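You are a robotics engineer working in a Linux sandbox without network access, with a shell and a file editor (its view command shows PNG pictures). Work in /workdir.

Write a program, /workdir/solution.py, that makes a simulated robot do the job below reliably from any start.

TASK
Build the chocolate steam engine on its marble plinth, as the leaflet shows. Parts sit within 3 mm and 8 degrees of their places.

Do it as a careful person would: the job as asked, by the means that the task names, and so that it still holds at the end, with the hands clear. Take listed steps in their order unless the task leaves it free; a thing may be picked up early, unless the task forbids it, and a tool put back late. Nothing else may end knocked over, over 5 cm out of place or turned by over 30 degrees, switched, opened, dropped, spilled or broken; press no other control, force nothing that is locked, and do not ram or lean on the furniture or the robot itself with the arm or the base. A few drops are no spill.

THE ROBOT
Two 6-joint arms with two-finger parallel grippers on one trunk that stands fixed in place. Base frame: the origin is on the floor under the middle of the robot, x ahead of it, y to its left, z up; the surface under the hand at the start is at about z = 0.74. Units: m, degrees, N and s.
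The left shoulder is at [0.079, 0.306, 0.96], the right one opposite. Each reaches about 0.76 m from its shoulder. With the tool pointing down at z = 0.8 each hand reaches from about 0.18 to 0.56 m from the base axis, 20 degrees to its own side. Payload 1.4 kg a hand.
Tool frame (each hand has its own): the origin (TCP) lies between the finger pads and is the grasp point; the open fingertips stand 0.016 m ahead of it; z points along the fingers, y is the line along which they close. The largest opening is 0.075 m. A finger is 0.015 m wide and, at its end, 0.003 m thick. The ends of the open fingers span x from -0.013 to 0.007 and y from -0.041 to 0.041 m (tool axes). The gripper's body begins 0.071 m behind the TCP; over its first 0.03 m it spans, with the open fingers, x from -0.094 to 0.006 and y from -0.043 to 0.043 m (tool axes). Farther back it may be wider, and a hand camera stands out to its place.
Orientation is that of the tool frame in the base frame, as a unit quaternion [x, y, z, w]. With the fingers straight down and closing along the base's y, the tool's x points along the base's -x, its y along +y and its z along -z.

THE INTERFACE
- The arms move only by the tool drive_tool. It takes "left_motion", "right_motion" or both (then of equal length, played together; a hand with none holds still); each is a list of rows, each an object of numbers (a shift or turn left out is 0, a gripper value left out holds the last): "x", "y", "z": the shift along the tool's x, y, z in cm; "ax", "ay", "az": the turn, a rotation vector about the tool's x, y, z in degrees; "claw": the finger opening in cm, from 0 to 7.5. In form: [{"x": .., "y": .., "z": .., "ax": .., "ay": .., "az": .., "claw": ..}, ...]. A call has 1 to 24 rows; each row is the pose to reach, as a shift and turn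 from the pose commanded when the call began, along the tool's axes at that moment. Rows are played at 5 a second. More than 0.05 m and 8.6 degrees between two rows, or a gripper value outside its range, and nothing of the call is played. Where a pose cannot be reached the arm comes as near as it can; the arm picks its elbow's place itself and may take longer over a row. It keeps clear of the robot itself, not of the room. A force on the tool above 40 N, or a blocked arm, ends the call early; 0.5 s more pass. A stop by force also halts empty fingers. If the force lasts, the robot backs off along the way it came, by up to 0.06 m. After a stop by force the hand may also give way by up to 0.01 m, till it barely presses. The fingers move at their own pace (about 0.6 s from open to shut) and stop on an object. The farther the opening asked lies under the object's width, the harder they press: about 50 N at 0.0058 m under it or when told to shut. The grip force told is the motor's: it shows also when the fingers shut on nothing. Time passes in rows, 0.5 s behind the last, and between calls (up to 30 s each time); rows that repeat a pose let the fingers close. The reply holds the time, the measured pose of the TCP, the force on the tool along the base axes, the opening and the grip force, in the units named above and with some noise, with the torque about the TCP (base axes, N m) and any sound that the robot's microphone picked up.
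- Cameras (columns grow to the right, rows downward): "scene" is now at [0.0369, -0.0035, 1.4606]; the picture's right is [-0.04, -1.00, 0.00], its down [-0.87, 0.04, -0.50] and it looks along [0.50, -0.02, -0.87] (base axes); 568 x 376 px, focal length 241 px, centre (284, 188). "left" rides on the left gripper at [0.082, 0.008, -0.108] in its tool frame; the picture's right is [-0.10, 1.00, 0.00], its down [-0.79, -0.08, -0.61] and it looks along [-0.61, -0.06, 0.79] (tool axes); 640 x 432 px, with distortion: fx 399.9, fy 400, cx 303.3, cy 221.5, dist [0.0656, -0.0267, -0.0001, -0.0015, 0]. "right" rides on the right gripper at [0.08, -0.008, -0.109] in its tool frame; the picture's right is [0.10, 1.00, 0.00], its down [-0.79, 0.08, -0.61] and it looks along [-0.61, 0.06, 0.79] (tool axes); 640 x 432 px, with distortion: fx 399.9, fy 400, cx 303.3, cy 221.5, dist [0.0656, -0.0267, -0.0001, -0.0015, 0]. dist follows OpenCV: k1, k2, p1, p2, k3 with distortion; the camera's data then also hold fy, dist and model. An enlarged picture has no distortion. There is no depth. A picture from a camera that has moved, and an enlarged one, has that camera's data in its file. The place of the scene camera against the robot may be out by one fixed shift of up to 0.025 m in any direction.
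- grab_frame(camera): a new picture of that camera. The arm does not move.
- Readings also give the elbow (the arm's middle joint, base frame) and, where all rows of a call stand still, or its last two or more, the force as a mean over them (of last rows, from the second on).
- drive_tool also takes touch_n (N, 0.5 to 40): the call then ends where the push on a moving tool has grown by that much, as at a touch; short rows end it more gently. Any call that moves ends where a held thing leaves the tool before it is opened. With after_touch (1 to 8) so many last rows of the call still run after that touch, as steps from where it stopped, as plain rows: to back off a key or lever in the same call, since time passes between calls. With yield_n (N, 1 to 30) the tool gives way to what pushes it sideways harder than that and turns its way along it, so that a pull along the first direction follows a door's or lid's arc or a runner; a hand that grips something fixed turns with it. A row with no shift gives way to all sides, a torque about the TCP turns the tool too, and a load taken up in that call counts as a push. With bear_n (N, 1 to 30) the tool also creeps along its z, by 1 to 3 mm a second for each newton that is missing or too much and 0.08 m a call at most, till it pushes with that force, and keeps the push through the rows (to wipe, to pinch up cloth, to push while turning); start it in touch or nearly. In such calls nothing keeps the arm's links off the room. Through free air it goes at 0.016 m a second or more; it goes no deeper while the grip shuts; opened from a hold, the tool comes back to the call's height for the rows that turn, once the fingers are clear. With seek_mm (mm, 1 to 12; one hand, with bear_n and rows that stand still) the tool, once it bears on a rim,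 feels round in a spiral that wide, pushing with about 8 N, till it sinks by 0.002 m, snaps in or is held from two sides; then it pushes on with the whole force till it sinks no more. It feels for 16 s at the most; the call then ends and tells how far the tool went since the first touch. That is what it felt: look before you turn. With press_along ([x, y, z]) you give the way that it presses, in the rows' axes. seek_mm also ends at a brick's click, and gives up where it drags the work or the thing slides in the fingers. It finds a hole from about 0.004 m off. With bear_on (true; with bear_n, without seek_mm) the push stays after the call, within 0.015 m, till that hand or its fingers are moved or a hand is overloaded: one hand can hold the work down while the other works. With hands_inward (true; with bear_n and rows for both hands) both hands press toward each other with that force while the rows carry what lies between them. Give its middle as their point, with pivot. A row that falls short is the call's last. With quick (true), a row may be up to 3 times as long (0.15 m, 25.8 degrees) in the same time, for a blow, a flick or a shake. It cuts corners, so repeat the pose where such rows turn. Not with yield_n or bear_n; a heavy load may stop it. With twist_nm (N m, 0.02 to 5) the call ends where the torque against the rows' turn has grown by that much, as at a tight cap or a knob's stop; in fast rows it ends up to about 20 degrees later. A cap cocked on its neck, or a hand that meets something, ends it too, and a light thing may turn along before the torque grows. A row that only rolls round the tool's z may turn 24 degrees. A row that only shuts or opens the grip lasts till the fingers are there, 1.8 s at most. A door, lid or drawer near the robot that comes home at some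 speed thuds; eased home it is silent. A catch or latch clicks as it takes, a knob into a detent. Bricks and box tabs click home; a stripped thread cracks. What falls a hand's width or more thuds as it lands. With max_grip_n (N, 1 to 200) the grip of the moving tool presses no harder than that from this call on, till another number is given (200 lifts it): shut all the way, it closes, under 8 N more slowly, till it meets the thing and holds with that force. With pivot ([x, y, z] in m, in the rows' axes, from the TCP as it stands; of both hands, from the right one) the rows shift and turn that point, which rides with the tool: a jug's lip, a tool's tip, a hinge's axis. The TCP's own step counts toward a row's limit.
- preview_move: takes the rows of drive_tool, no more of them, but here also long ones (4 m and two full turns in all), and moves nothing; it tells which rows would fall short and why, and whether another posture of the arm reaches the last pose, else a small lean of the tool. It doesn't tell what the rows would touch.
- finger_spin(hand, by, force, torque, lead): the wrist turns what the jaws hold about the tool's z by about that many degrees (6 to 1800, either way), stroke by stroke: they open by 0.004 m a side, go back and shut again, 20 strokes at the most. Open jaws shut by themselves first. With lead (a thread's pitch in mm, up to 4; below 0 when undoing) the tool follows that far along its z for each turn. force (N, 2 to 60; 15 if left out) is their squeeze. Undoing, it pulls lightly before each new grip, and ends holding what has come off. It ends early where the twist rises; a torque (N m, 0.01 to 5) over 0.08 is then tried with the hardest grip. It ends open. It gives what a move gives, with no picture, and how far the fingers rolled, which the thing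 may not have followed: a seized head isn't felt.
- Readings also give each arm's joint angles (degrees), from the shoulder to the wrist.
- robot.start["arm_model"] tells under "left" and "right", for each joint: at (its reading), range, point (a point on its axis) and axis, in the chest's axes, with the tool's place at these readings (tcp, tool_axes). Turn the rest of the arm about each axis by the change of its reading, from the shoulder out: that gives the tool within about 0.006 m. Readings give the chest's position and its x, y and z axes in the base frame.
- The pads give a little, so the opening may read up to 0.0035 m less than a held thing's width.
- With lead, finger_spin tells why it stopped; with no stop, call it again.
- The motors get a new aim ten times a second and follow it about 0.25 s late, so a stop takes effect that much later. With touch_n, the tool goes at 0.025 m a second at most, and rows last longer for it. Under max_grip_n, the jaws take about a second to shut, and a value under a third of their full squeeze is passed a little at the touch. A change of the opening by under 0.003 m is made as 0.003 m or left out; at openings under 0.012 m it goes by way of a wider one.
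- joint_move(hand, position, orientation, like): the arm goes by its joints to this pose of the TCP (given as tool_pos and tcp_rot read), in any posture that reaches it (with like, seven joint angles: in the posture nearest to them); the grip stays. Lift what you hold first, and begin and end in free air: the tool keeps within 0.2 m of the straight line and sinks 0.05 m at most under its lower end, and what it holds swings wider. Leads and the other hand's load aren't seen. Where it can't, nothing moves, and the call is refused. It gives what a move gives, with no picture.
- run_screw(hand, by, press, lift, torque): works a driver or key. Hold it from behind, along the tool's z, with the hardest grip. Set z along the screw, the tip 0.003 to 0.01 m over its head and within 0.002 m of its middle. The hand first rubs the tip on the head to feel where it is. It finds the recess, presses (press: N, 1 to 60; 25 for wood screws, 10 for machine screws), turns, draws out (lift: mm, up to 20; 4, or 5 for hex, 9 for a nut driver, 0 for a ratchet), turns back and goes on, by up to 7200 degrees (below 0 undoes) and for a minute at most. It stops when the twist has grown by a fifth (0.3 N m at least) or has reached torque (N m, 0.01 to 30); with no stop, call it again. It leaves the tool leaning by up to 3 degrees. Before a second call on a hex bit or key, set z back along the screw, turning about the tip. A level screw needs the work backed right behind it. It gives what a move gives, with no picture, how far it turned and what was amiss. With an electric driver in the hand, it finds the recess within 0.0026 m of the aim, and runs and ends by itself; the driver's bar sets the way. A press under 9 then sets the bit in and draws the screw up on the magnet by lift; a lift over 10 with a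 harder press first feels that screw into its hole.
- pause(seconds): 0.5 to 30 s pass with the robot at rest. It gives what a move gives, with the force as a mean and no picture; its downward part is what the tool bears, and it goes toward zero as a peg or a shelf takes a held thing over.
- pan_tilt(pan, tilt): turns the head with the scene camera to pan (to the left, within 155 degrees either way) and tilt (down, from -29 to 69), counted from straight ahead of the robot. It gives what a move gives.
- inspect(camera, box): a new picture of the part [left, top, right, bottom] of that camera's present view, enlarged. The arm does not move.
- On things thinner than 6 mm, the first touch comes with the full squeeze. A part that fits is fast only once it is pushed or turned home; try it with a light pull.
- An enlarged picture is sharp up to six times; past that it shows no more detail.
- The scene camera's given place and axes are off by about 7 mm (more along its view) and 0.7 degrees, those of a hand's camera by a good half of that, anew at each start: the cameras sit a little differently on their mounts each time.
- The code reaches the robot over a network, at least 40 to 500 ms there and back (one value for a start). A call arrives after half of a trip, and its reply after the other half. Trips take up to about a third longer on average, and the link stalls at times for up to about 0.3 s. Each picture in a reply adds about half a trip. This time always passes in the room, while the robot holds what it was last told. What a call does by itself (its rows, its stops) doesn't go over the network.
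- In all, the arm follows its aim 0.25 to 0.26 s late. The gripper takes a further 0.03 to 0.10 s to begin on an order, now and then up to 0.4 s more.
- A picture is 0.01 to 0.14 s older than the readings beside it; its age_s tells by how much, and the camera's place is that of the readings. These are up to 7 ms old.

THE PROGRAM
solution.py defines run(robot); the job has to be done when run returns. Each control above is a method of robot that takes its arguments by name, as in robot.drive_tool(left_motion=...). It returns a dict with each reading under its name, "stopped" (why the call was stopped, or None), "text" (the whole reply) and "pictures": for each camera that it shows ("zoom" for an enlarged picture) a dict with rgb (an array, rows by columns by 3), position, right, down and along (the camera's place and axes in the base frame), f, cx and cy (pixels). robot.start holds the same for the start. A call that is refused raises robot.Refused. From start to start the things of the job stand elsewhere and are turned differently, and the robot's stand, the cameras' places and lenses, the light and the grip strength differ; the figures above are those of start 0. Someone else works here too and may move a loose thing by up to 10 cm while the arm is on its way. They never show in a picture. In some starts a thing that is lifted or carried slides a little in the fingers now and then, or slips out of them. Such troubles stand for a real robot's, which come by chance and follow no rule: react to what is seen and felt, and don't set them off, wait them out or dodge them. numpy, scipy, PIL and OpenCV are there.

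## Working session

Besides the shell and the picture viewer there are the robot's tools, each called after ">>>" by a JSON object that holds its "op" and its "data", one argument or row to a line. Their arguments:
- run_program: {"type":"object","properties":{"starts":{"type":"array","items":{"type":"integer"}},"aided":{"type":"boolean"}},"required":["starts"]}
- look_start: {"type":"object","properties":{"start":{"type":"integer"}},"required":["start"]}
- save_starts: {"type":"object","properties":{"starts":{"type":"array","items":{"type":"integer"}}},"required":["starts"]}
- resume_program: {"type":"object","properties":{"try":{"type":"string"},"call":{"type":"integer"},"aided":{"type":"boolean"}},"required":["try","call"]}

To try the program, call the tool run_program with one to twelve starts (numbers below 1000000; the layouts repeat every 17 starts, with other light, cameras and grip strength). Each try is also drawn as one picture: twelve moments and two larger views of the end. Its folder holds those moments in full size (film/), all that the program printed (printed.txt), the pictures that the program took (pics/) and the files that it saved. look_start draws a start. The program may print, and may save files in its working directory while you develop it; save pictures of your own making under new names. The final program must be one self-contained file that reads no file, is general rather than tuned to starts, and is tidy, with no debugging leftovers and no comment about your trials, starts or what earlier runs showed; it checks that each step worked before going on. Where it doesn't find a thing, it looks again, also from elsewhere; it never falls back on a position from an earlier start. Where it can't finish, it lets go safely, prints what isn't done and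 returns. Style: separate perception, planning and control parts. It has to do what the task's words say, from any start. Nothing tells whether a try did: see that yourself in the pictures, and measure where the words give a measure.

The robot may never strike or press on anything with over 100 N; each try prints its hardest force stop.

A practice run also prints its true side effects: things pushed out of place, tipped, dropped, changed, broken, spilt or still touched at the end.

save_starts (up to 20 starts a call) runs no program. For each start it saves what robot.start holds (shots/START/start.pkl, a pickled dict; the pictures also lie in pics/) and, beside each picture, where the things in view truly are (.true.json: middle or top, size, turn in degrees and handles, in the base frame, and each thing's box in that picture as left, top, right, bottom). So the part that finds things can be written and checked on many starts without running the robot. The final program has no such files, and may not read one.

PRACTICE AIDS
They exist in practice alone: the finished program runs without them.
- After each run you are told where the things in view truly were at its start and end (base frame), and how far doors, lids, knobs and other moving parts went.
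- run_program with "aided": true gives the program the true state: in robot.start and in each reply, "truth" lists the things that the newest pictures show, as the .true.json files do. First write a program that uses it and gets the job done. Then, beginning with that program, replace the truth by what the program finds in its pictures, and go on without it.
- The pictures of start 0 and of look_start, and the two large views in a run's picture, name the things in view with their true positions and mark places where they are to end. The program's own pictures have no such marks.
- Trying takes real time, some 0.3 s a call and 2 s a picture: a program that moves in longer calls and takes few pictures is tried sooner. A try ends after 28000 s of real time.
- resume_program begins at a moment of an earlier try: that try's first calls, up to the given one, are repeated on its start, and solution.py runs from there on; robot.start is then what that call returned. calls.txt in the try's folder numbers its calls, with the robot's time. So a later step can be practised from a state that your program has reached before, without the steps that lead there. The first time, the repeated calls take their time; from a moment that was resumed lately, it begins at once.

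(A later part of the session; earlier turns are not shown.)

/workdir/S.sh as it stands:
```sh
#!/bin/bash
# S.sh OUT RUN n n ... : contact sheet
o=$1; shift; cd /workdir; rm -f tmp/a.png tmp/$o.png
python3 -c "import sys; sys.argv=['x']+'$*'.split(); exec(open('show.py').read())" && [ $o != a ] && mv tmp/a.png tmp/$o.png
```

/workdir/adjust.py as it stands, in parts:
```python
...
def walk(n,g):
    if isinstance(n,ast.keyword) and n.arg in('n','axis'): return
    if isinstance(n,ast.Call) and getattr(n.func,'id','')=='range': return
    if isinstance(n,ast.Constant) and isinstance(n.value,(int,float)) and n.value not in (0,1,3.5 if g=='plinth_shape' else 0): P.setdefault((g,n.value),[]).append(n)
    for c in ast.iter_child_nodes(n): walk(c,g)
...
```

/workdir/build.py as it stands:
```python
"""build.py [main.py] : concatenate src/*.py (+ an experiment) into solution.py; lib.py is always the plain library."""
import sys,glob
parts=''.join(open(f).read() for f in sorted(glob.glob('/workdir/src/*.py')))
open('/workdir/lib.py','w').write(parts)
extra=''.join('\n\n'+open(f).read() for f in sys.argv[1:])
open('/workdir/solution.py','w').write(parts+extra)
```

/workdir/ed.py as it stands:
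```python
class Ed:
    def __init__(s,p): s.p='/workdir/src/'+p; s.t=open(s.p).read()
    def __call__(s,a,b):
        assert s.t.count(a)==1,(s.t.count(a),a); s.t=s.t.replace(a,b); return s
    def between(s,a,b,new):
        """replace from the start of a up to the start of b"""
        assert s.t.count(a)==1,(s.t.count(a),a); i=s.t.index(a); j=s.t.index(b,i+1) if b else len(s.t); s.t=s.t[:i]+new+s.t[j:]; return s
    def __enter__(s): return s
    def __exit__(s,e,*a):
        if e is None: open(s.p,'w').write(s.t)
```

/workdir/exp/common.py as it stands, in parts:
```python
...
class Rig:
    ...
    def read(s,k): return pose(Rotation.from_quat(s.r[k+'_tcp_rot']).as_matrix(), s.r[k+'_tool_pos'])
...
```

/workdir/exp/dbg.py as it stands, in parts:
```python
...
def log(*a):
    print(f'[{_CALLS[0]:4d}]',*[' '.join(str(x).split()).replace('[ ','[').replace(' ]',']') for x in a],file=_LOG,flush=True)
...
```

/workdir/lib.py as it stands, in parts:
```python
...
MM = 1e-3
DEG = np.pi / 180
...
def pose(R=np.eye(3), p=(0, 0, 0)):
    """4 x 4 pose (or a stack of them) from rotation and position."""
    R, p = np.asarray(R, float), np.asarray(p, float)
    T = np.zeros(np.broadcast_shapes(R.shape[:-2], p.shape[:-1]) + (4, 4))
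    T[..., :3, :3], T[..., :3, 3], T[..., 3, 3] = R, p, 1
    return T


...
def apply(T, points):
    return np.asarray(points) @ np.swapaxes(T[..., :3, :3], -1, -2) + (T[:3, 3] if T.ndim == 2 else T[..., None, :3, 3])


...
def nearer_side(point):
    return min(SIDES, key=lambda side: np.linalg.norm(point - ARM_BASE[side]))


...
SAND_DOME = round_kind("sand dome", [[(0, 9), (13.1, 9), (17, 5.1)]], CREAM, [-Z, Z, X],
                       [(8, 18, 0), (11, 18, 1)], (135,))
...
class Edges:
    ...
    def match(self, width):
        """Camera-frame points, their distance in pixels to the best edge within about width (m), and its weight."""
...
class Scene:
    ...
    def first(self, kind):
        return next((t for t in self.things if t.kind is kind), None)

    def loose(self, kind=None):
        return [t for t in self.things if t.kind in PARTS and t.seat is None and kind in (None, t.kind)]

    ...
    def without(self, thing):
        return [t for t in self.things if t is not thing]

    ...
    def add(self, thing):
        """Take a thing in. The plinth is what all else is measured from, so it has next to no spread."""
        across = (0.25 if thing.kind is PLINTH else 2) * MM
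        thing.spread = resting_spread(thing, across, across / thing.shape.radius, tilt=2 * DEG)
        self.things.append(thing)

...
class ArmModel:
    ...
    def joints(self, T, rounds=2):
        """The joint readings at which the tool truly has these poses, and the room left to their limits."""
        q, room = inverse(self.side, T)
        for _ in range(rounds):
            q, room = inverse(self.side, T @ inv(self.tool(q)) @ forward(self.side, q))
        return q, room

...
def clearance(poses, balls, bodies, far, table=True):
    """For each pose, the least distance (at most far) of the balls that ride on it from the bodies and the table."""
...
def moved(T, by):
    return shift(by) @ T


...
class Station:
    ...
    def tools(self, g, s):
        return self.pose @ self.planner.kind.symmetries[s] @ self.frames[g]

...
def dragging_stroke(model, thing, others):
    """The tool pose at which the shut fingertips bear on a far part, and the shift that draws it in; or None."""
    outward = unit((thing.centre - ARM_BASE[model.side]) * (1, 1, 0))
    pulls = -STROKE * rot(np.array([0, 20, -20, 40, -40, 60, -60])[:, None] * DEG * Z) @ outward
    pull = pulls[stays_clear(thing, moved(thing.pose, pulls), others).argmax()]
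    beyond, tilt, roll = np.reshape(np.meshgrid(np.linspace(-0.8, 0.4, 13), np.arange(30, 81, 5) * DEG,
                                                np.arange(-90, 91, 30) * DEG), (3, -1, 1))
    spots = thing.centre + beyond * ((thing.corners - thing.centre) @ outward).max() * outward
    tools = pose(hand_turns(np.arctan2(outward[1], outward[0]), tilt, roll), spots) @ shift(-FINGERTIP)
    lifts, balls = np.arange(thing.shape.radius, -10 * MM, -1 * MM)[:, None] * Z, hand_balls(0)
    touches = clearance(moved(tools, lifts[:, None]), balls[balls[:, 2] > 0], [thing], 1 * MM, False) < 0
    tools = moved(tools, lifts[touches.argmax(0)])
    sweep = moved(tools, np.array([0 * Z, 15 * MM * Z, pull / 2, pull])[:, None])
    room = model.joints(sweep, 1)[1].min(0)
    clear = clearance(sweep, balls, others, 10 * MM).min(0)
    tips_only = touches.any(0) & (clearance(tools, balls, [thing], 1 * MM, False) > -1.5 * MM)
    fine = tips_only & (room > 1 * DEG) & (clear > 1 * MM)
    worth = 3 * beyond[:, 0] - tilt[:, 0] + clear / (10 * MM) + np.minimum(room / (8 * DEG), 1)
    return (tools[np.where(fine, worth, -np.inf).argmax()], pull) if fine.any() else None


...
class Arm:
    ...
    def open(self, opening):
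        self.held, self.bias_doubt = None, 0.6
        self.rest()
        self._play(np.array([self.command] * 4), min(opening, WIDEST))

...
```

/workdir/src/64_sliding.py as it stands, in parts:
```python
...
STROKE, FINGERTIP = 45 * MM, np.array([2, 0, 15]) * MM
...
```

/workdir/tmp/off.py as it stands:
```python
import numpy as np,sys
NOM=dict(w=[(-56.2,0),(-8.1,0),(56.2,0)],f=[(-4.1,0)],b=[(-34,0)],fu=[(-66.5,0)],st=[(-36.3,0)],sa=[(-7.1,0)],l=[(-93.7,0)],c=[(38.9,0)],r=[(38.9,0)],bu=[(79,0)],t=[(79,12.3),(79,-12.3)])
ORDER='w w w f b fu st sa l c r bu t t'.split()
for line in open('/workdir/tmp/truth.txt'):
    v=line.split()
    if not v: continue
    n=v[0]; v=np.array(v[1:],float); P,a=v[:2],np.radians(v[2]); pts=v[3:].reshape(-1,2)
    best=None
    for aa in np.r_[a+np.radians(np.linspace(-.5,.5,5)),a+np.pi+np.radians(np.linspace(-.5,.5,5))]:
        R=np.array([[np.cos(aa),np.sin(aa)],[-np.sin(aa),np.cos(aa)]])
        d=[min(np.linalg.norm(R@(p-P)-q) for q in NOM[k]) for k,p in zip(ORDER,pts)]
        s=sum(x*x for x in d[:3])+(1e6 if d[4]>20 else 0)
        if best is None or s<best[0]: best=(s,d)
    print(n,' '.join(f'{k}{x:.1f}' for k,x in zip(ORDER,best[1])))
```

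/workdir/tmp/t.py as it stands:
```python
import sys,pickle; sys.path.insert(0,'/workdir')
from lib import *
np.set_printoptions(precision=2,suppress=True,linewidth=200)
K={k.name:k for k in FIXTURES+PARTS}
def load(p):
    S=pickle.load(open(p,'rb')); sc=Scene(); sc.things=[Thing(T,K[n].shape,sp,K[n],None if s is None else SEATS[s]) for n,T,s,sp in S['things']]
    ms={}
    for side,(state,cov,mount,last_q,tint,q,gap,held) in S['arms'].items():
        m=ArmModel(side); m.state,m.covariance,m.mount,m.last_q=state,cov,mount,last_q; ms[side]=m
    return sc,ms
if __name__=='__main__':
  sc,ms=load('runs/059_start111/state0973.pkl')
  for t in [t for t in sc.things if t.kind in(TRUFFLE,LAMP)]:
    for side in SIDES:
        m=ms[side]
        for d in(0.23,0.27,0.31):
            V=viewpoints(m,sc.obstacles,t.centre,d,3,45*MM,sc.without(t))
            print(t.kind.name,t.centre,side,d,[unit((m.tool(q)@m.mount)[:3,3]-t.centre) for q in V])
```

```bash
cd /workdir; python3 build.py; cat > tmp/u.py <<'E'
__name__='x'; exec(open('tmp/t.py').read())
import inspect,lib
src=inspect.getsource(dragging_stroke).replace("    return (tools[","    return beyond[:,0],tilt[:,0],roll[:,0],room,clear,tips_only,fine,worth\n    return (tools[")
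exec(src)
for st,k in (('runs/065_start153/state0665.pkl',SAND_DOME),('runs/065_start153/state0723.pkl',SAND_DOME)):
    sc,ms=load(st); t=sc.first(k)
    b,ti,ro,room,clear,tips,fine,worth=dragging_stroke(ms['right'],t,sc.without(t))
    for v in np.unique(b)[6:]:
        m=(b==v); 
        ks=np.flatnonzero(m&(room>-1*DEG)&tips&(clear>-3*MM)); ks=ks[np.argsort(-worth[ks])][:5]
        print(round(v,1),[(round(ti[k]/DEG),round(ro[k]/DEG),round(room[k]/DEG,1),round(clear[k]*1e3,1),round(worth[k],2)) for k in ks])
E
python3 -c "exec(open('tmp/u.py').read())" | sed 's/np.float64//g'; grep -n "def hand_turns" -A8 src/*.py; grep -n "def joint_limits" -B12 -A12 src/20_kinematics.py
```

```text
-0.2 [(50, -30, (0.5), (6.6), (-0.75))]
-0.1 [(50, -30, (-0.4), (7.4), (-0.49))]
0.0 []
0.1 [(45, 90, (8.6), (-2.3), (0.28))]
0.2 [(45, 90, (7.7), (-1.6), (0.62))]
0.3 [(45, 90, (6.8), (-0.9), (0.88))]
0.4 [(45, 90, (5.9), (-0.1), (1.14))]
-0.2 [(45, 90, (8.9), (-1.1), (-0.49))]
-0.1 [(45, 90, (8.0), (-0.3), (-0.12))]
0.0 [(45, 90, (7.1), (0.4), (0.15))]
0.1 [(45, 90, (6.2), (1.1), (0.41))]
0.2 [(45, 90, (5.3), (1.9), (0.67))]
0.3 [(45, 90, (4.4), (2.6), (0.93))]
0.4 [(45, 90, (3.5), (3.4), (1.19)), (55, -30, (8.8), (-2.8), (0.96))]
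src/62_paths.py:75:def hand_turns(heading, tilt, roll):
src/62_paths.py-76-    """Orientations of a tool that leans by tilt from pointing down, toward that heading, and is rolled about itself."""
src/62_paths.py-77-    return rot(heading * Z) @ rot((np.pi / 2 - tilt) * Y) @ rot(roll * X) @ TOOL_AT_ZERO
src/62_paths.py-78-
src/62_paths.py-79-
src/62_paths.py-80-def viewpoints(model, obstacles, target, distance, count, margin, blockers=()):
src/62_paths.py-81-    """Joint readings at which the hand camera has the target above the fingers and not behind the blockers.
src/62_paths.py-82-
src/62_paths.py-83-    They are as unlike each other, and the readings of the last look, as may be; where room is scarce, farther off.
12-# base yaw, shoulder, elbow, wrist pitch, wrist yaw, roll
13-JOINT_LOW = np.array([-140, -88, -90, -88, -88, -118]) * DEG
14-JOINT_HIGH = np.array([140, 118, 175, 88, 88, 118]) * DEG
15-BENT_ELBOW = 19.5 * DEG  # any straighter, and the joints' friction reads as a large force
16-STEADY_ELBOW = 36 * DEG  # any straighter, and fine moves get jerky
17-BENDING = np.array([0, -0.489, 1, -0.511, 0, 0])  # how the joints turn as a nearly straight arm bends
18-
19-
20-def nearer_side(point):
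21-    return min(SIDES, key=lambda side: np.linalg.norm(point - ARM_BASE[side]))
22-
23-
24:def joint_limits(margin):
25-    """The least and greatest joint angles that keep this margin from the stops, and twice it from a straight elbow."""
26-    return np.where(np.arange(6) == 2, BENT_ELBOW + 2 * margin, JOINT_LOW + margin), JOINT_HIGH - margin
27-
28-
29-def within_limits(q, margin):
30-    """Joint angles brought within these limits; an elbow that is too straight is bent with the hand kept in place."""
31-    low, high = joint_limits(margin)
32-    return np.clip(q + np.maximum(low[2] - q[..., 2:3], 0) * BENDING, low, high)
33-
34-
35-def arm_chain(side, q):
36-    """Shoulder, elbow, wrist and hand centre (..., 4, 3) and the tool pose at joint angles q."""
```

```bash
cd /workdir; cat > tmp/e.py <<'E'
exec(open('/workdir/ed.py').read())
with Ed('64_sliding.py') as R:
    R('''    """The tool pose at which the shut fingertips bear on a far part, and the shift that draws it in; or None."""
''','''    """The tool pose at which the shut fingertips bear on a far part, and the shift that draws it in; or None.

    A round part follows them only if they bear on it beyond its middle.
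    """
''')
    R('''    beyond, tilt, roll = np.reshape(np.meshgrid(np.linspace(-0.8, 0.4, 13), np.arange(30, 81, 5) * DEG,
                                                np.arange(-90, 91, 30) * DEG), (3, -1, 1))''',
'''    beyond, tilt, roll = np.reshape(np.meshgrid(np.arange(-8 if thing.shape.spin_axis is None else 1, 5) / 10,
                                                np.arange(30, 81, 5) * DEG, np.arange(-90, 91, 30) * DEG), (3, -1, 1))''')
    R.between('''    sweep = moved(tools, np.array([0 * Z''','''def awkwardness''','''    sweep = moved(tools, np.vstack([15 * MM * Z, STROKE_SHARES * pull])[:, None])
    room = model.joints(sweep, 1)[1].min(0)
    clear = np.minimum.accumulate(clearance(sweep, balls, others, 10 * MM))[-2:]
    tips_only = touches.any(0) & (clearance(tools, balls, [thing], 1 * MM, False) > -1.5 * MM)
    fine, shares = tips_only & (room > 1 * DEG) & (clear > 1 * MM), STROKE_SHARES[-2:]
    worth = 3 * beyond[:, 0] - tilt[:, 0] + clear / (10 * MM) + np.minimum(room / (8 * DEG), 1) + 2.5 * shares
    length, best = np.unravel_index(np.where(fine, worth, -np.inf).argmax(), fine.shape)
    return (tools[best], shares[length] * pull) if fine.any() else None


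''')
    R('''STROKE, FINGERTIP = 45 * MM, np.array([2, 0, 15]) * MM
''','''STROKE, STROKE_SHARES, FINGERTIP = 45 * MM, np.array([[0], [0.3], [0.6], [1]]), np.array([2, 0, 15]) * MM
''')
E
python3 -c "exec(open('tmp/e.py').read())"; sed -n 20,50p src/64_sliding.py; python3 build.py; cat > tmp/u.py <<'E'
__name__='x'; exec(open('tmp/t.py').read())
import glob,re
for f in sorted(glob.glob('runs/06[045]*/log.txt'))+sorted(glob.glob('runs/059*/log.txt')):
    d=f[:-8]; S=sorted(glob.glob(d+'/state*.pkl')); seen=set()
    for l in open(f):
        m=re.match(r'\[ *(\d+)\] STROKE (.*?) \((\d+),(-?\d+),.*?(\(.*)',l)
        if not m or m[2] in seen: continue
        seen.add(m[2]); st=[s for s in S if int(s[-8:-4])<=int(m[1])][-1]
        sc,ms=load(st); t=min(sc.loose(K[m[2]]),key=lambda t:np.linalg.norm(t.pose[:2,3]*1e3-(int(m[3]),int(m[4]))))
        t.pose[:2,3]=int(m[3])*MM,int(m[4])*MM
        r=dragging_stroke(ms[nearer_side(t.centre)],t,sc.without(t))
        print(d[5:],m[2],re.sub(r' q \[.*?\]','',m[5]),'\n     ->',r and ((apply(r[0],FINGERTIP)-t.centre)*1e3,round(np.arccos(-r[0][2,2])/DEG),r[1]*1e3))
E
python3 -c "exec(open('tmp/u.py').read())" | sed 's/array//g'
```

```text
    """Whether a part lies so far out that taking it in this way might well push it out of reach."""
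    tall = thing.corners[:, 2].max() > TABLE_Z + 42 * MM
    return transfer.taking_cost > (10 if tall else 7) and stakes(thing.pose) > 3


def dragging_stroke(model, thing, others):
    """The tool pose at which the shut fingertips bear on a far part, and the shift that draws it in; or None.

    A round part follows them only if they bear on it beyond its middle.
    """
    outward = unit((thing.centre - ARM_BASE[model.side]) * (1, 1, 0))
    pulls = -STROKE * rot(np.array([0, 20, -20, 40, -40, 60, -60])[:, None] * DEG * Z) @ outward
    pull = pulls[stays_clear(thing, moved(thing.pose, pulls), others).argmax()]
    beyond, tilt, roll = np.reshape(np.meshgrid(np.arange(-8 if thing.shape.spin_axis is None else 1, 5) / 10,
                                                np.arange(30, 81, 5) * DEG, np.arange(-90, 91, 30) * DEG), (3, -1, 1))
    spots = thing.centre + beyond * ((thing.corners - thing.centre) @ outward).max() * outward
    tools = pose(hand_turns(np.arctan2(outward[1], outward[0]), tilt, roll), spots) @ shift(-FINGERTIP)
    lifts, balls = np.arange(thing.shape.radius, -10 * MM, -1 * MM)[:, None] * Z, hand_balls(0)
    touches = clearance(moved(tools, lifts[:, None]), balls[balls[:, 2] > 0], [thing], 1 * MM, False) < 0
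    tools = moved(tools, lifts[touches.argmax(0)])
    sweep = moved(tools, np.vstack([15 * MM * Z, STROKE_SHARES * pull])[:, None])
    room = model.joints(sweep, 1)[1].min(0)
    clear = np.minimum.accumulate(clearance(sweep, balls, others, 10 * MM))[-2:]
    tips_only = touches.any(0) & (clearance(tools, balls, [thing], 1 * MM, False) > -1.5 * MM)
    fine, shares = tips_only & (room > 1 * DEG) & (clear > 1 * MM), STROKE_SHARES[-2:]
    worth = 3 * beyond[:, 0] - tilt[:, 0] + clear / (10 * MM) + np.minimum(room / (8 * DEG), 1) + 2.5 * shares
    length, best = np.unravel_index(np.where(fine, worth, -np.inf).argmax(), fine.shape)
    return (tools[best], shares[length] * pull) if fine.any() else None


def awkwardness(scene, models, T, seats):
060_start121 bunker (766,-137,776) 55v yaw-77 tip [12.4 2.8 11.3] pull [-13.3 -43. 0.] 
     -> (([12.43,  2.83, 11.26]), 55, ([-43.88, -10.  ,   0.  ]))
060_start121 truffle (775,-287,776) 50v yaw-89 tip [4. 0.1 13.6] pull [-21.9 -39.3 0.] 
     -> (([ 4.03,  0.06, 13.59]), 50, ([-21.89, -39.31,   0.  ]))
064_start126 truffle (787,-369,773) 60v yaw-96 tip [4. -0.4 13.6] pull [-44.8 4.4 0.] 
     -> (([ 3.94, -0.39, 13.59]), 60, ([-44.79,   4.38,   0.  ]))
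064_start129 cab (787,-169,800) 75v yaw100 tip [-17.9 -3.3 30.5] pull [-28.7 -34.7 0.] 
     -> (([-15.17,  -2.75,  29.54]), 75, ([-28.76, -34.61,   0.  ]))
064_start135 roof (797,234,769) 60v yaw-95 tip [9.6 -0.9 11.3] pull [-44.8 4.1 0.] 
     -> (([ 9.53, -0.88, 11.26]), 60, ([-44.81,   4.12,   0.  ]))
064_start138 truffle (770,-293,776) 50v yaw-90 tip [4. 0. 13.6] pull [-22.2 -39.1 0.] 
     -> (([ 4.17,  0.03, 14.59]), 55, ([-22.2 , -39.14,   0.  ]))
065_start143 truffle (782,-363,773) 60v yaw-95 tip [4. -0.4 13.6] pull [-44.8 4. 0.] 
     -> (([ 3.97, -0.36, 13.59]), 60, ([-44.82,   4.05,   0.  ]))
065_start146 cab (803,-218,802) 70v yaw-84 tip [0. 0. 27.5] pull [-44.7 -4.8 0.] 
     -> (([ 3.13,  0.33, 26.54]), 70, ([-44.75,  -4.77,   0.  ]))
065_start153 sand dome (700,-37,770) 50v yaw-116 tip [-2.5 -1. 10.4] pull [-41.7 -17. 0.] 
     -> (([ 3.32,  1.36, 10.38]), 45, ([-24.99, -10.22,   0.  ]))
065_start155 truffle (768,-298,775) 50v yaw-90 tip [4. 0. 13.6] pull [-22.5 -39. 0.] 
     -> (([ 3.99,  0.  , 13.59]), 50, ([-45.,  -0.,   0.]))
059_start112 cab (794,-175,798) 75v yaw100 tip [-12.1 -2.1 29.5] pull [-29.1 -34.4 0.] 
     -> (([-12.19,  -2.09,  28.54]), 75, ([-15.58, -42.22,   0.  ]))
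```

```bash
cd /workdir; awk -F'[][]' '$2+0>=905 && $2+0<=1072' runs/065_start145/log.txt | cut -c1-150 | grep -vE "travel|OPEN|line|settle" | head -80; awk -F'[][]' '$2+0>=505 && $2+0<=680' runs/065_start143/log.txt | cut -c1-170 | grep -E "PLAN|CLOSE|TROUBLE|GAP|held|SEATED|SOUND" | head -40
```

```text
[ 909] look169 d=1.1mm 0.2deg sup 0.80 sand:0.15/105 
[ 909] SEATED True roof [0.3 -0.5 0.3] 0.6
[ 909] INSPECT
[ 913] look170 d=1.7mm 0.4deg sup 0.90 sand:0.53/79 
[ 913] verdict lamp 0.0 (1.0, 14) False False
[ 913] verdict funnel 0.9128953182509945 (0.82, 149) [-0.7 0.5 0.] 0
[ 913] verdict sand dome -0.5 (0.84, 81) [-4.2 -1.3 4.3] 22
[ 913] verdict truffle 0.0 (0.0, 0) False False
[ 913] verdict truffle 0.0 (0.0, 0) False False
[ 917] look171 d=2.0mm 0.1deg sup 0.88 sand:0.51/82 
[ 917] verdict sand dome 0.1 (0.6, 78) False False
[ 917] verdict truffle 0.0 (0.63, 19) False False
[ 917] verdict truffle 0.5051628789466123 (0.68, 29) [-1.4 1.5 -0.3] 1
[ 922] look172 d=1.5mm 0.2deg sup 0.90 sand:0.34/81 
[ 922] verdict lamp 0.0 (1.0, 15) False False
[ 922] verdict sand dome -0.5 (0.99, 83) [-3.8 -0.3 4.9] 22
[ 922] verdict truffle 0.52 (0.89, 26) [-0.7 -0.2 -0.] 0
[ 922] verdict truffle 0.0 (0.0, 0) False False
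[ 925] look173 d=0.1mm 0.0deg sup 0.93  
[ 925] verdict sand dome -0.5 (0.98, 81) [-3.7 -0.5 4.7] 23
[ 929] look174 d=1.3mm 0.2deg sup 0.94  
[ 929] verdict sand dome -0.5 (0.8, 84) [-4.5 -0.9 6.5] 11
[ 929] SEATED False sand dome [-4.5 -0.9 6.5] 11.0
[ 929] TROUBLE the sand dome doesn't sit in its place
[ 938] ENGINE moved 0.0
[ 938] FORGOT []
[ 938] SURVEY175 missing []
[ 938] INSPECT
[ 943] look176 d=1.3mm 0.2deg sup 0.86 truf:0.39/68 truf:0.20/68 
[ 943] verdict lamp 0.0 (1.0, 20) False False
[ 943] verdict funnel 0.8680727376449868 (0.78, 48) [-0.4 0.3 0.] 1
[ 943] verdict truffle 0.1 (0.49, 67) False False
[ 943] verdict truffle 0.1 (0.38, 85) False False
[ 948] look177 d=1.9mm 0.3deg sup 0.91  
[ 948] verdict truffle 0.0 (0.87, 20) False False
[ 948] verdict truffle 0.5461470708625232 (0.69, 29) [-1.8 1.2 -0.4] 3
[ 953] look178 d=2.0mm 0.2deg sup 0.97  
[ 953] verdict truffle 0.54 (0.99, 27) [-0.3 -0.3 -0.] 0
[ 953] verdict truffle 0.0 (0.0, 0) False False
[ 956] look179 d=0.2mm 0.0deg sup 0.95  
[ 956] verdict truffle 0.54 (0.98, 27) [-0.3 -0.4 0.] 0
[ 956] SEATED True truffle [-0.3 -0.4 0.] 0.0
[ 959] look180 d=0.1mm 0.0deg sup 0.95  
[ 959] verdict truffle 0.0 (0.0, 0) False False
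[ 963] look181 d=2.3mm 0.5deg sup 0.89 truf:0.53/58 
[ 963] verdict truffle 0.1 (0.37, 70) False False
[ 967] look182 d=1.1mm 0.2deg sup 0.90  
[ 967] verdict truffle 0.7182155382610765 (0.75, 39) [-1.8 0.2 -0.] 0
[ 967] SEATED True truffle [-1.8 0.2 -0.] 0.2
[ 967] PLAN sand dome (393,152,863) 29^ yaw153 -> l cost 1.5/1 w18 seat10 (393,147,878) 15v yaw95 from (387,149,883) 14v yaw-144 1s
[ 973] look183 d=2.4mm 0.3deg sup 0.88 bunk:0.55/51 
[ 977] look184 d=1.3mm 0.1deg sup 0.90 boar:0.00/30 
[ 981] look185 d=1.3mm 0.2deg sup 0.88  
[ 986] look186 d=1.4mm 0.1deg sup 0.95  
[ 986] identified sand dome [-0.1 -0.6 -1.] 0.6 views 4
[ 992] look187 d=0.7mm 0.3deg sup 0.89  
[ 996] look188 d=0.8mm 0.1deg sup 0.89  
[1000] look189 d=0.2mm 0.1deg sup 0.90  
[1003] CLOSE gap 17.5 F 7.9 moved [-0.1 -0.1 0.1]
[1007] look190 d=0.3mm 0.1deg sup 0.86 foot:0.54/38 held 0.95/53 [-0.3 -0.3 -0.3 -1.1 1.6 -0.3]
[1007] PLAN sand dome in hand -> l cost 0.4/0 w19 seat10 (393,148,878) 13v yaw95 0s
[1011] look191 d=1.5mm 0.4deg sup 0.91  held 0.82/88 [-0.1 -0. 0. -0.3 0.3 -0.1]
[1018] look192 d=0.5mm 0.1deg sup 0.92  held 0.83/93 [0. 0. -0. 0. -0. 0.]
[1023] look193 d=0.5mm 0.1deg sup 0.93  held 0.82/94 [-0.1 0.1 -0.1 0.3 -0.1 0.1]
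[1023] LOWERED True [0.8 0.3 1.] 0.2
[1029] look194 d=1.0mm 0.1deg sup 0.91  
[1029] SEATED True sand dome [0.7 0.1 0.] 0.2
[1029] INSPECT
[1033] look195 d=2.3mm 0.3deg sup 0.91 bunk:0.24/62 
[1033] verdict lamp 0.0 (0.0, 0) False False
[1033] verdict truffle 0.0 (0.0, 0) False False
[1033] verdict truffle 0.0 (0.0, 0) False False
[1037] look196 d=1.2mm 0.1deg sup 0.91  
[1037] verdict lamp 0.0 (0.0, 0) False False
[1037] verdict truffle 0.0 (0.0, 0) False False
[1037] verdict truffle 0.0 (0.0, 0) False False
[1041] look197 d=2.1mm 0.3deg sup 0.95  
[1041] verdict lamp 0.0 (1.0, 21) False False
[1041] verdict truffle 0.0 (0.32, 17) False False
[1041] verdict truffle 0.6 (0.82, 28) [-1.6 0.2 -0.1] 0
[ 505] look88 d=0.5mm 0.0deg sup 0.90  held 1.00/234 [0. -0. 0. -0. -0. -0.1]
[ 509] look89 d=0.5mm 0.1deg sup 0.91  held 1.00/218 [0. -0. -0. -0.2 -0. -0.]
[ 516] PLAN cab (440,187,740) 0^ yaw60 -> l cost 1.8/1 w48 seat6 (524,53,857) 30v yaw-166 from (439,185,786) 30v yaw-120 0s
[ 534] CLOSE gap 47.9 F 8.7 moved [-0.7 -0.3 -0.1]
[ 538] look94 d=0.4mm 0.0deg sup 0.77  held 0.98/168 [-0.3 0. -0. 0.3 -0.2 0.4]
[ 538] PLAN cab in hand -> l cost 0.8/0 w49 seat6 (525,53,857) 30v yaw-165 0s
[ 539] GAPCHANGE drive_tool 47.9 16.7 0.1
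[ 539] STOP stopped in row 6 (left hand): the held thing left the tool; the commanded pose is now the measured one []
[ 539] TROUBLE the cab has slipped out of the fingers
[ 549] PLAN cab (541,235,768) 85v yaw80 -> l cost 17.6/0 w48 table (440,362,765) 15v yaw90 from (555,216,769) 11v yaw126 7s
[ 566] CLOSE gap 47.8 F 7.8 moved [0.5 0.6 -0.7]
[ 570] look99 d=0.4mm 0.1deg sup 0.92  held 0.92/244 [0. -0. -0.4 0.1 0.1 0.1]
[ 570] PLAN cab in hand -> l cost 17.6/0 w49 table (440,362,764) 15v yaw90 6s
[ 575] look100 d=1.0mm 0.4deg sup 0.96  held 0.93/247 [0. -0. -0. 0. 0.1 -0.]
[ 579] look101 d=0.9mm 0.1deg sup 0.91  held 0.93/249 [0. 0. 0. 0. -0. 0.]
[ 583] look102 d=0.3mm 0.0deg sup 0.84  held 0.90/247 [-0. -0. -0. -0. 0.1 -0.]
[ 590] PLAN cab (440,388,761) 90^ yaw-28 -> l cost 7.5/1 w48 seat6 (505,48,868) 45v yaw-166 from (440,330,783) 45v yaw90 1s
[ 606] CLOSE gap 47.6 F 13.9 moved [-1. -0.7 0.5]
[ 610] look107 d=0.5mm 0.2deg sup 0.90  held 1.00/182 [-0. -0.2 -0.1 -0.7 -0.3 0.7]
[ 610] PLAN cab in hand -> l cost 4.1/0 w49 seat6 (507,49,868) 45v yaw-165 0s
[ 611] GAPCHANGE drive_tool 47.6 19.6 0.1
[ 611] STOP stopped in row 7 (left hand): the held thing left the tool; the commanded pose is now the measured one []
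[ 611] TROUBLE the cab has slipped out of the fingers
[ 621] PLAN cab (486,319,765) 77^ yaw-81 -> l cost 21.8/0 w42 seat6 (523,66,863) 80v yaw103 from (534,328,789) 4v yaw-171 2s
[ 638] CLOSE gap 41.8 F 8.9 moved [1.3 0.6 1.9]
[ 642] look112 d=0.5mm 0.2deg sup 0.96  held 0.99/211 [0.1 -0. 0.1 -0.2 0.2 -0.7]
[ 642] PLAN cab in hand -> l cost 22.6/0 w43 seat6 (524,64,861) 80v yaw99 2s
[ 646] look113 d=0.8mm 0.0deg sup 0.88  held 0.98/211 [-0. -0. 0. -0. 0. 0.]
[ 650] look114 d=0.9mm 0.0deg sup 0.85  held 0.88/213 [-0. -0. 0. -0. 0. 0.]
[ 661] look115 d=1.3mm 0.1deg sup 0.88  held 0.88/210 [-0.1 0. 0. -0.1 0.2 -0.1]
[ 667] look116 d=0.3mm 0.1deg sup 0.88  held 0.83/211 [0. -0. 0. 0.1 0. 0.]
[ 671] look117 d=0.8mm 0.3deg sup 0.92  held 0.87/174 [0.2 0. -0.1 0. -0.3 -0.1]
[ 677] SEATED True cab [0.6 0.5 0.] 0.4
[ 677] PLAN lamp (458,-92,740) 0^ yaw0 -> r cost 3.0/1 w16 seat7 (393,23,832) 15v yaw-16 from (461,-95,762) 15v yaw135 1s
```

```bash
cd /workdir; python3 build.py; cat > tmp/tidy.py <<'E'
import ast,re,collections
s=open('/workdir/solution.py').read(); T=ast.parse(s)
words=collections.Counter(re.findall(r'[A-Za-z_]\w*',s))
names=set()
for n in ast.walk(T):
    if isinstance(n,(ast.FunctionDef,ast.ClassDef)): names.add(n.name)
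    elif isinstance(n,ast.Name) and isinstance(n.ctx,ast.Store): names.add(n.id)
    elif isinstance(n,ast.Attribute) and isinstance(n.ctx,ast.Store): names.add(n.attr)
    elif isinstance(n,ast.alias): names.add(n.asname or n.name)
print('once:',[n for n in names if words[n]<2 and not n.startswith('__')])
print('long:',[k+1 for k,l in enumerate(s.split('\n')) if len(l)>120])
print('io:',re.findall(r'(?<![\.\w])open\(|pickle|imwrite|truth|\bprint\(',s))
print(len(s.split('\n')),'lines')
E
python3 -c "exec(open('tmp/tidy.py').read())"; head -30 solution.py; grep -n "#" solution.py | grep -v "# ====" | cut -c1-140; cp solution.py old/final_066.py
```

```text
once: []
long: []
io: ['open(', 'print(', 'print(', 'print(']
3189 lines
"""Builds the chocolate steam engine on its marble plinth.

Perception fits solid models of the parts to the edges in the cameras' pictures, and learns the arms' errors from the
hand cameras. Planning picks arm, grasp and free ways, with regrasps on the table where one carry won't do. Control
moves the arms to true poses. The job puts the parts on in the leaflet's order, and checks each of them.
"""
import contextlib
import functools
import itertools
from dataclasses import dataclass, field, replace

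import cv2
import numpy as np
from scipy.optimize import least_squares, linprog
from scipy.spatial.transform import Rotation

MM = 1e-3
DEG = np.pi / 180
X, Y, Z = np.eye(3)


# ======================================================================================
# Geometry
# ======================================================================================

def unit(v):
    v = np.asarray(v, float)
    return v / np.maximum(np.linalg.norm(v, axis=-1, keepdims=True), 1e-12)


23:# Geometry
93:# Arm kinematics
101:# base yaw, shoulder, elbow, wrist pitch, wrist yaw, roll
104:BENT_ELBOW = 19.5 * DEG  # any straighter, and the joints' friction reads as a large force
105:STEADY_ELBOW = 36 * DEG  # any straighter, and fine moves get jerky
106:BENDING = np.array([0, -0.489, 1, -0.511, 0, 0])  # how the joints turn as a nearly straight arm bends
170:# Solid models: unions of convex pieces
340:# Catalogue: the parts, where the leaflet puts them, and the hand
341:# (lengths in mm; x runs from the engine's front to its rear, z is up)
584:# Sections of a finger across the tool's z: z, least and greatest x, inner and outer face from the pad
638:# Perception: pictures and their colours
641:# For each material from TABLE to GREY: mean, standard deviation and correlations of its colour
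642:# features (log red/green, log blue/green, log brightness), counted from those of the lit table top
827:# Perception: fitting poses to the edges in a picture
1017:# Perception: finding things that lie on the table
1021:NEAREST, FARTHEST = 0.21, (0.95, 0.8)  # ahead, and to either side; what shows beyond that isn't on the table
1239:# Perception: keeping track of the things and of the arms' true poses
1641:# Planning: grasps, and chains of them from where a part lies to its seat
1648:PAD_DEPTHS = (13, 0.6), (9, 0.2), (4, 0.0), (-2, 0.0)  # where the pads press, in mm ahead of the TCP, and the cost
2044:# Planning: free ways for an arm, and places to look from
2150:# Planning: sliding things to where the arms can work on them
2227:# Control: the head and the arms
2549:# The job: watching
2784:# The job: building
2788:SETBACKS = Trouble, ValueError, LookupError  # the latter two come from fits and plans that have nothing to go on
2832:    # ---- sliding things
2912:    # ---- taking a part
3001:    # ---- leaving a part
3108:    # ---- the whole job
```

>>> {"op": "run_program", "data": {
  "starts": [154,156,158,161,164,165]
}}

```text
start 154: the program ran to its end; ended at 1170 s after 906 calls; force stops 0; side effects: none; picture: runs/066_start154/film.png
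truly, at the start (base frame, m): marble track plinth middle [0.356, 0.115, 0.774], turned -1.0 degrees; chocolate wheelset middle [0.293, 0.236, 0.757], turned -53.0 degrees; chocolate wheelset middle [0.375, 0.222, 0.757], turned 154.0 degrees; chocolate wheelset middle [0.333, 0.342, 0.757], turned -168.0 degrees; chocolate footplate middle [0.521, 0.305, 0.755], turned 84.0 degrees; chocolate boiler middle [0.754, 0.358, 0.768], turned 57.0 degrees; chocolate funnel middle [0.657, -0.43, 0.758], turned -17.0 degrees; steam dome middle [0.719, -0.282, 0.751], turned 16.0 degrees; sand dome middle [0.611, -0.151, 0.754], turned -103.0 degrees; chocolate lamp middle [0.314, -0.147, 0.75], turned 13.0 degrees; chocolate cab middle [0.622, 0.036, 0.768], turned 172.0 degrees; cab roof middle [0.548, 0.478, 0.755], turned -106.0 degrees; coal bunker middle [0.402, -0.166, 0.756], turned -61.0 degrees; coal truffle middle [0.535, 0.114, 0.752], turned 116.0 degrees; coal truffle middle [0.36, -0.078, 0.752], turned -12.0 degrees; parts board middle [0.54, -0.231, 0.743], turned -92.0 degrees
truly, at the end (base frame, m): marble track plinth middle [0.356, 0.115, 0.774], turned -1.0 degrees; chocolate wheelset middle [0.299, 0.115, 0.782], turned 0.0 degrees; chocolate wheelset middle [0.413, 0.114, 0.782], turned 179.0 degrees; chocolate wheelset middle [0.347, 0.115, 0.782], turned 179.0 degrees; chocolate footplate middle [0.351, 0.115, 0.81], turned 1.0 degrees; chocolate boiler middle [0.321, 0.115, 0.838], turned 1.0 degrees; chocolate funnel middle [0.289, 0.115, 0.876], turned 58.0 degrees; steam dome middle [0.318, 0.115, 0.869], turned 155.0 degrees; sand dome middle [0.348, 0.116, 0.866], turned -43.0 degrees; chocolate lamp middle [0.262, 0.114, 0.82], turned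 -108.0 degrees; chocolate cab middle [0.394, 0.115, 0.838], turned -180.0 degrees; cab roof middle [0.393, 0.116, 0.869], turned -180.0 degrees; coal bunker middle [0.434, 0.116, 0.822], turned 1.0 degrees; coal truffle middle [0.434, 0.103, 0.835], turned 1.0 degrees; coal truffle middle [0.434, 0.127, 0.835], turned 18.0 degrees
The engine is built.

start 156: the program ran to its end; ended at 1523 s after 966 calls; force stops 0; side effects: none; picture: runs/066_start156/film.png
truly, at the start (base frame, m): marble track plinth middle [0.401, 0.135, 0.774], turned 7.0 degrees; chocolate wheelset middle [0.489, 0.493, 0.763], turned 154.0 degrees; chocolate wheelset middle [0.485, 0.263, 0.76], turned 144.0 degrees; chocolate wheelset middle [0.684, 0.2, 0.757], turned -56.0 degrees; chocolate footplate middle [0.58, 0.399, 0.755], turned -90.0 degrees; chocolate boiler middle [0.687, 0.098, 0.768], turned 169.0 degrees; chocolate funnel middle [0.353, 0.023, 0.758], turned -106.0 degrees; steam dome middle [0.592, -0.097, 0.757], turned 77.0 degrees; sand dome middle [0.552, -0.016, 0.748], turned -136.0 degrees; chocolate cab middle [0.585, 0.085, 0.768], turned -46.0 degrees; cab roof middle [0.52, 0.577, 0.749], turned 123.0 degrees; coal bunker middle [0.492, -0.089, 0.756], turned -171.0 degrees; coal truffle middle [0.508, 0.018, 0.752], turned 10.0 degrees; coal truffle middle [0.555, -0.184, 0.758], turned -164.0 degrees; parts board middle [0.574, -0.225, 0.743], turned -78.0 degrees; parts board middle [0.58, 0.395, 0.745], turned -90.0 degrees
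truly, at the end (base frame, m): marble track plinth middle [0.401, 0.135, 0.774], turned 7.0 degrees; chocolate wheelset middle [0.346, 0.128, 0.782], turned -173.0 degrees; chocolate wheelset middle [0.456, 0.142, 0.782], turned -173.0 degrees; chocolate wheelset middle [0.393, 0.134, 0.782], turned 7.0 degrees; chocolate footplate middle [0.398, 0.135, 0.81], turned 7.0 degrees; chocolate boiler middle [0.368, 0.13, 0.838], turned 8.0 degrees; chocolate funnel middle [0.336, 0.126, 0.876], turned 66.0 degrees; steam dome middle [0.365, 0.13, 0.869], turned -130.0 degrees; sand dome middle [0.395, 0.133, 0.866], turned -50.0 degrees; chocolate lamp middle [0.309, 0.123, 0.82], turned 98.0 degrees; chocolate cab middle [0.44, 0.14, 0.838], turned 7.0 degrees; cab roof middle [0.44, 0.139, 0.869], turned 6.0 degrees; coal bunker middle [0.48, 0.145, 0.822], turned -173.0 degrees; coal truffle middle [0.479, 0.157, 0.835], turned -149.0 degrees; coal truffle middle [0.481, 0.133, 0.835], turned 128.0 degrees
Trouble: the left arm doesn't get where it should.
The engine is built.

start 158: the program ran to its end; ended at 2045 s after 1207 calls; force stops 0; side effects: none; picture: runs/066_start158/film.png
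truly, at the start (base frame, m): marble track plinth middle [0.497, -0.054, 0.774], turned -92.0 degrees; chocolate wheelset middle [0.337, 0.015, 0.757], turned -161.0 degrees; chocolate wheelset middle [0.417, 0.128, 0.76], turned -81.0 degrees; chocolate wheelset middle [0.36, 0.334, 0.763], turned -173.0 degrees; chocolate footplate middle [0.607, 0.436, 0.754], turned -8.0 degrees; chocolate boiler middle [0.639, 0.309, 0.772], turned 146.0 degrees; chocolate funnel middle [0.401, -0.391, 0.764], turned 41.0 degrees; steam dome middle [0.385, -0.052, 0.751], turned 143.0 degrees; sand dome middle [0.459, -0.256, 0.754], turned 17.0 degrees; chocolate lamp middle [0.528, -0.268, 0.756], turned -126.0 degrees; chocolate cab middle [0.637, -0.141, 0.768], turned -92.0 degrees; cab roof middle [0.613, 0.044, 0.749], turned -8.0 degrees; coal bunker middle [0.596, -0.353, 0.758], turned 33.0 degrees; coal truffle middle [0.54, -0.471, 0.758], turned -77.0 degrees; coal truffle middle [0.549, -0.525, 0.758], turned 173.0 degrees; parts board middle [0.494, 0.281, 0.745], turned -77.0 degrees
truly, at the end (base frame, m): marble track plinth middle [0.497, -0.054, 0.774], turned -92.0 degrees; chocolate wheelset middle [0.495, -0.11, 0.782], turned -93.0 degrees; chocolate wheelset middle [0.499, 0.001, 0.782], turned -92.0 degrees; chocolate wheelset middle [0.498, -0.046, 0.782], turned 88.0 degrees; chocolate footplate middle [0.497, -0.051, 0.81], turned -91.0 degrees; chocolate boiler middle [0.498, -0.021, 0.838], turned -91.0 degrees; chocolate funnel middle [0.498, 0.01, 0.876], turned 57.0 degrees; steam dome middle [0.498, -0.02, 0.869], turned -144.0 degrees; sand dome middle [0.498, -0.049, 0.866], turned 58.0 degrees; chocolate cab middle [0.497, -0.094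, 0.838], turned -91.0 degrees; cab roof middle [0.497, -0.094, 0.869], turned -91.0 degrees; coal bunker middle [0.495, -0.133, 0.822], turned 90.0 degrees; coal truffle middle [0.483, -0.134, 0.835], turned 122.0 degrees; coal truffle middle [0.508, -0.133, 0.835], turned -8.0 degrees
Trouble: the footplate has slipped out of the fingers.
The engine is built.

start 161: the program ran to its end; ended at 1332 s after 966 calls; force stops 0; side effects: none; picture: runs/066_start161/film.png
truly, at the start (base frame, m): marble track plinth middle [0.376, 0.22, 0.774], turned -4.0 degrees; chocolate wheelset middle [0.63, 0.294, 0.757], turned -79.0 degrees; chocolate wheelset middle [0.616, 0.449, 0.763], turned -149.0 degrees; chocolate wheelset middle [0.41, 0.507, 0.757], turned -132.0 degrees; chocolate footplate middle [0.595, 0.638, 0.754], turned 74.0 degrees; chocolate boiler middle [0.712, 0.552, 0.774], turned 70.0 degrees; chocolate funnel middle [0.327, 0.071, 0.758], turned -144.0 degrees; steam dome middle [0.511, 0.044, 0.757], turned -34.0 degrees; sand dome middle [0.661, 0.271, 0.748], turned -131.0 degrees; chocolate lamp middle [0.651, -0.051, 0.756], turned 62.0 degrees; chocolate cab middle [0.578, 0.206, 0.768], turned -74.0 degrees; cab roof middle [0.463, 0.373, 0.749], turned 0.0 degrees; coal bunker middle [0.519, -0.308, 0.752], turned 135.0 degrees; coal truffle middle [0.485, -0.028, 0.758], turned 25.0 degrees; coal truffle middle [0.514, 0.092, 0.758], turned -179.0 degrees; parts board middle [0.592, -0.026, 0.743], turned -92.0 degrees
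truly, at the end (base frame, m): marble track plinth middle [0.376, 0.22, 0.774], turned -4.0 degrees; chocolate wheelset middle [0.32, 0.225, 0.782], turned -4.0 degrees; chocolate wheelset middle [0.367, 0.22, 0.782], turned 175.0 degrees; chocolate wheelset middle [0.432, 0.215, 0.782], turned 175.0 degrees; chocolate footplate middle [0.372, 0.22, 0.81], turned -5.0 degrees; chocolate boiler middle [0.343, 0.222, 0.838], turned -4.0 degrees; chocolate funnel middle [0.31, 0.225, 0.876], turned -118.0 degrees; steam dome middle [0.34, 0.222, 0.869], turned -81.0 degrees; sand dome middle [0.369, 0.221, 0.866], turned 151.0 degrees; chocolate lamp middle [0.283, 0.228, 0.82], turned 57.0 degrees; chocolate cab middle [0.415, 0.216, 0.838], turned -5.0 degrees; cab roof middle [0.414, 0.216, 0.869], turned -5.0 degrees; coal bunker middle [0.455, 0.214, 0.822], turned 175.0 degrees; coal truffle middle [0.451, 0.202, 0.835], turned -99.0 degrees; coal truffle middle [0.454, 0.226, 0.835], turned 87.0 degrees
The engine is built.

start 164: the program ran to its end; ended at 1239 s after 826 calls; force stops 0; side effects: none; picture: runs/066_start164/film.png
truly, at the start (base frame, m): marble track plinth middle [0.399, 0.14, 0.774], turned -121.0 degrees; chocolate wheelset middle [0.309, 0.476, 0.757], turned -120.0 degrees; chocolate wheelset middle [0.631, 0.397, 0.763], turned 81.0 degrees; chocolate wheelset middle [0.633, 0.227, 0.757], turned 157.0 degrees; chocolate footplate middle [0.533, 0.436, 0.755], turned -91.0 degrees; chocolate boiler middle [0.688, 0.514, 0.772], turned 157.0 degrees; chocolate funnel middle [0.47, -0.151, 0.764], turned -169.0 degrees; sand dome middle [0.335, -0.13, 0.748], turned -164.0 degrees; chocolate lamp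 middle [0.345, -0.054, 0.75], turned 158.0 degrees; chocolate cab middle [0.54, -0.129, 0.774], turned -102.0 degrees; cab roof middle [0.708, 0.361, 0.749], turned -166.0 degrees; coal bunker middle [0.406, -0.198, 0.758], turned -88.0 degrees; coal truffle middle [0.382, -0.079, 0.749], turned 83.0 degrees; coal truffle middle [0.585, 0.042, 0.752], turned 55.0 degrees; parts board middle [0.53, -0.145, 0.743], turned -90.0 degrees; parts board middle [0.533, 0.432, 0.745], turned -91.0 degrees
truly, at the end (base frame, m): marble track plinth middle [0.399, 0.14, 0.774], turned -121.0 degrees; chocolate wheelset middle [0.404, 0.148, 0.782], turned -122.0 degrees; chocolate wheelset middle [0.428, 0.188, 0.782], turned -121.0 degrees; chocolate wheelset middle [0.37, 0.093, 0.782], turned -122.0 degrees; chocolate footplate middle [0.401, 0.144, 0.81], turned -121.0 degrees; chocolate boiler middle [0.417, 0.169, 0.838], turned -122.0 degrees; chocolate funnel middle [0.434, 0.196, 0.876], turned -156.0 degrees; steam dome middle [0.419, 0.171, 0.869], turned 64.0 degrees; sand dome middle [0.402, 0.145, 0.866], turned -150.0 degrees; chocolate cab middle [0.378, 0.106, 0.838], turned -121.0 degrees; cab roof middle [0.378, 0.107, 0.869], turned -121.0 degrees; coal bunker middle [0.358, 0.073, 0.822], turned -121.0 degrees; coal truffle middle [0.347, 0.08, 0.835], turned -57.0 degrees; coal truffle middle [0.369, 0.067, 0.835], turned 143.0 degrees
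The engine is built.

start 165: the program ran to its end; ended at 1082 s after 832 calls; force stops 0; side effects: none; picture: runs/066_start165/film.png
truly, at the start (base frame, m): marble track plinth middle [0.355, 0.141, 0.774], turned -96.0 degrees; chocolate wheelset middle [0.466, 0.627, 0.757], turned -146.0 degrees; chocolate wheelset middle [0.632, 0.316, 0.76], turned -151.0 degrees; chocolate wheelset middle [0.393, 0.577, 0.76], turned 94.0 degrees; chocolate footplate middle [0.662, 0.477, 0.755], turned 11.0 degrees; chocolate boiler middle [0.334, 0.351, 0.768], turned -122.0 degrees; chocolate funnel middle [0.525, -0.05, 0.764], turned -123.0 degrees; steam dome middle [0.403, -0.106, 0.757], turned -87.0 degrees; sand dome middle [0.461, -0.031, 0.749], turned 176.0 degrees; chocolate lamp middle [0.506, -0.204, 0.756], turned 0.0 degrees; chocolate cab middle [0.511, 0.092, 0.768], turned 52.0 degrees; cab roof middle [0.608, 0.167, 0.749], turned 112.0 degrees; coal bunker middle [0.522, -0.284, 0.758], turned -89.0 degrees; coal truffle middle [0.353, -0.269, 0.758], turned -37.0 degrees; parts board middle [0.53, 0.445, 0.745], turned -90.0 degrees; parts board middle [0.462, -0.185, 0.743], turned -88.0 degrees
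truly, at the end (base frame, m): marble track plinth middle [0.355, 0.141, 0.774], turned -96.0 degrees; chocolate wheelset middle [0.356, 0.149, 0.782], turned -96.0 degrees; chocolate wheelset middle [0.361, 0.197, 0.782], turned 85.0 degrees; chocolate wheelset middle [0.349, 0.086, 0.782], turned -95.0 degrees; chocolate footplate middle [0.355, 0.146, 0.81], turned -96.0 degrees; chocolate boiler middle [0.358, 0.176, 0.838], turned -96.0 degrees; chocolate funnel middle [0.362, 0.207, 0.876], turned -99.0 degrees; steam dome middle [0.357, 0.178, 0.869], turned 117.0 degrees; sand dome middle [0.354, 0.148, 0.866], turned 158.0 degrees; chocolate cab middle [0.351, 0.103, 0.838], turned -96.0 degrees; cab roof middle [0.351, 0.103, 0.869], turned 84.0 degrees; coal bunker middle [0.346, 0.063, 0.822], turned -96.0 degrees; coal truffle middle [0.359, 0.061, 0.835], turned 106.0 degrees; coal truffle middle [0.333, 0.064, 0.835], turned -89.0 degrees
The engine is built.
```

```bash
cd /workdir; cmp solution.py old/final_066.py && echo same; cat endviews.sh; ls runs/066_start158 runs/066_start158/film; ls runs/066_start158/pics | wc -l; ls runs/066_start158/pics | tail -8
cat > tmp/truth.txt <<'E'
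154 356 115 -1 299 115 413 114 347 115 351 115 321 115 289 115 318 115 348 116 262 114 394 115 393 116 434 116 434 103 434 127
156 401 135 7 346 128 456 142 393 134 398 135 368 130 336 126 365 130 395 133 309 123 440 140 440 139 480 145 479 157 481 133
158 497 -54 -92 495 -110 499 1 498 -46 497 -51 498 -21 498 10 498 -20 498 -49 0 0 497 -94 497 -94 495 -133 483 -134 508 -133
161 376 220 -4 320 225 367 220 432 215 372 220 343 222 310 225 340 222 369 221 283 228 415 216 414 216 455 214 451 202 454 226
164 399 140 -121 404 148 428 188 370 93 401 144 417 169 434 196 419 171 402 145 0 0 378 106 378 107 358 73 347 80 369 67
165 355 141 -96 356 149 361 197 349 86 355 146 358 176 362 207 357 178 354 148 0 0 351 103 351 103 346 63 359 61 333 64
E
python3 -c "exec(open('tmp/off.py').read())"
```

```text
same
#!/bin/bash
# endviews.sh RUN... : the three pictures of the last inspection, without overlay
cd /workdir; a=""
for r in "$@"; do a="$a $r $(sed -n '/INSPECT/h;/INSPECT/!H;${x;p}' runs/$r/log.txt | grep -o "look[0-9]*" | tr -d 'look' | head -3 | tr '\n' ' ')"; done
./S.sh b $a raw
runs/066_start158:
calls.txt
film
film.png
pics
printed.txt
solution.py

runs/066_start158/film:
00_0s.png
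01_58s.png
02_110s.png
03_209s.png
04_330s.png
05_492s.png
06_716s.png
07_880s.png
08_1084s.png
09_1408s.png
10_1731s.png
11_2045s.png
922
989_zoom.json
989_zoom.png
990_zoom.json
990_zoom.png
995_zoom.json
995_zoom.png
996_zoom.json
996_zoom.png
154 w0.9 w1.0 w0.9 f0.9 b1.0 fu0.8 st1.7 sa1.3 l1.8 c1.0 r2.3 bu2.0 t1.3 t1.2
156 w0.8 w0.8 w0.0 f1.2 b1.0 fu1.1 st0.4 sa1.5 l1.0 c0.4 r1.0 bu0.6 t1.2 t0.2
158 w0.2 w1.2 w0.7 f1.1 b1.0 fu2.8 st2.3 sa2.2 l501.8 c1.8 r1.8 bu0.8 t1.8 t1.5
161 w0.6 w1.1 w0.6 f0.3 b1.1 fu0.4 st0.9 sa0.4 l0.8 c1.0 r1.2 bu0.3 t2.8 t1.7
164 w1.3 w0.4 w1.0 f0.5 b0.2 fu0.7 st1.0 sa1.3 l499.0 c1.1 r0.7 bu0.5 t1.0 t1.1
165 w0.1 w0.2 w0.9 f1.0 b1.4 fu0.3 st2.2 sa1.8 l433.8 c0.7 r0.7 bu0.7 t0.4 t1.2
```

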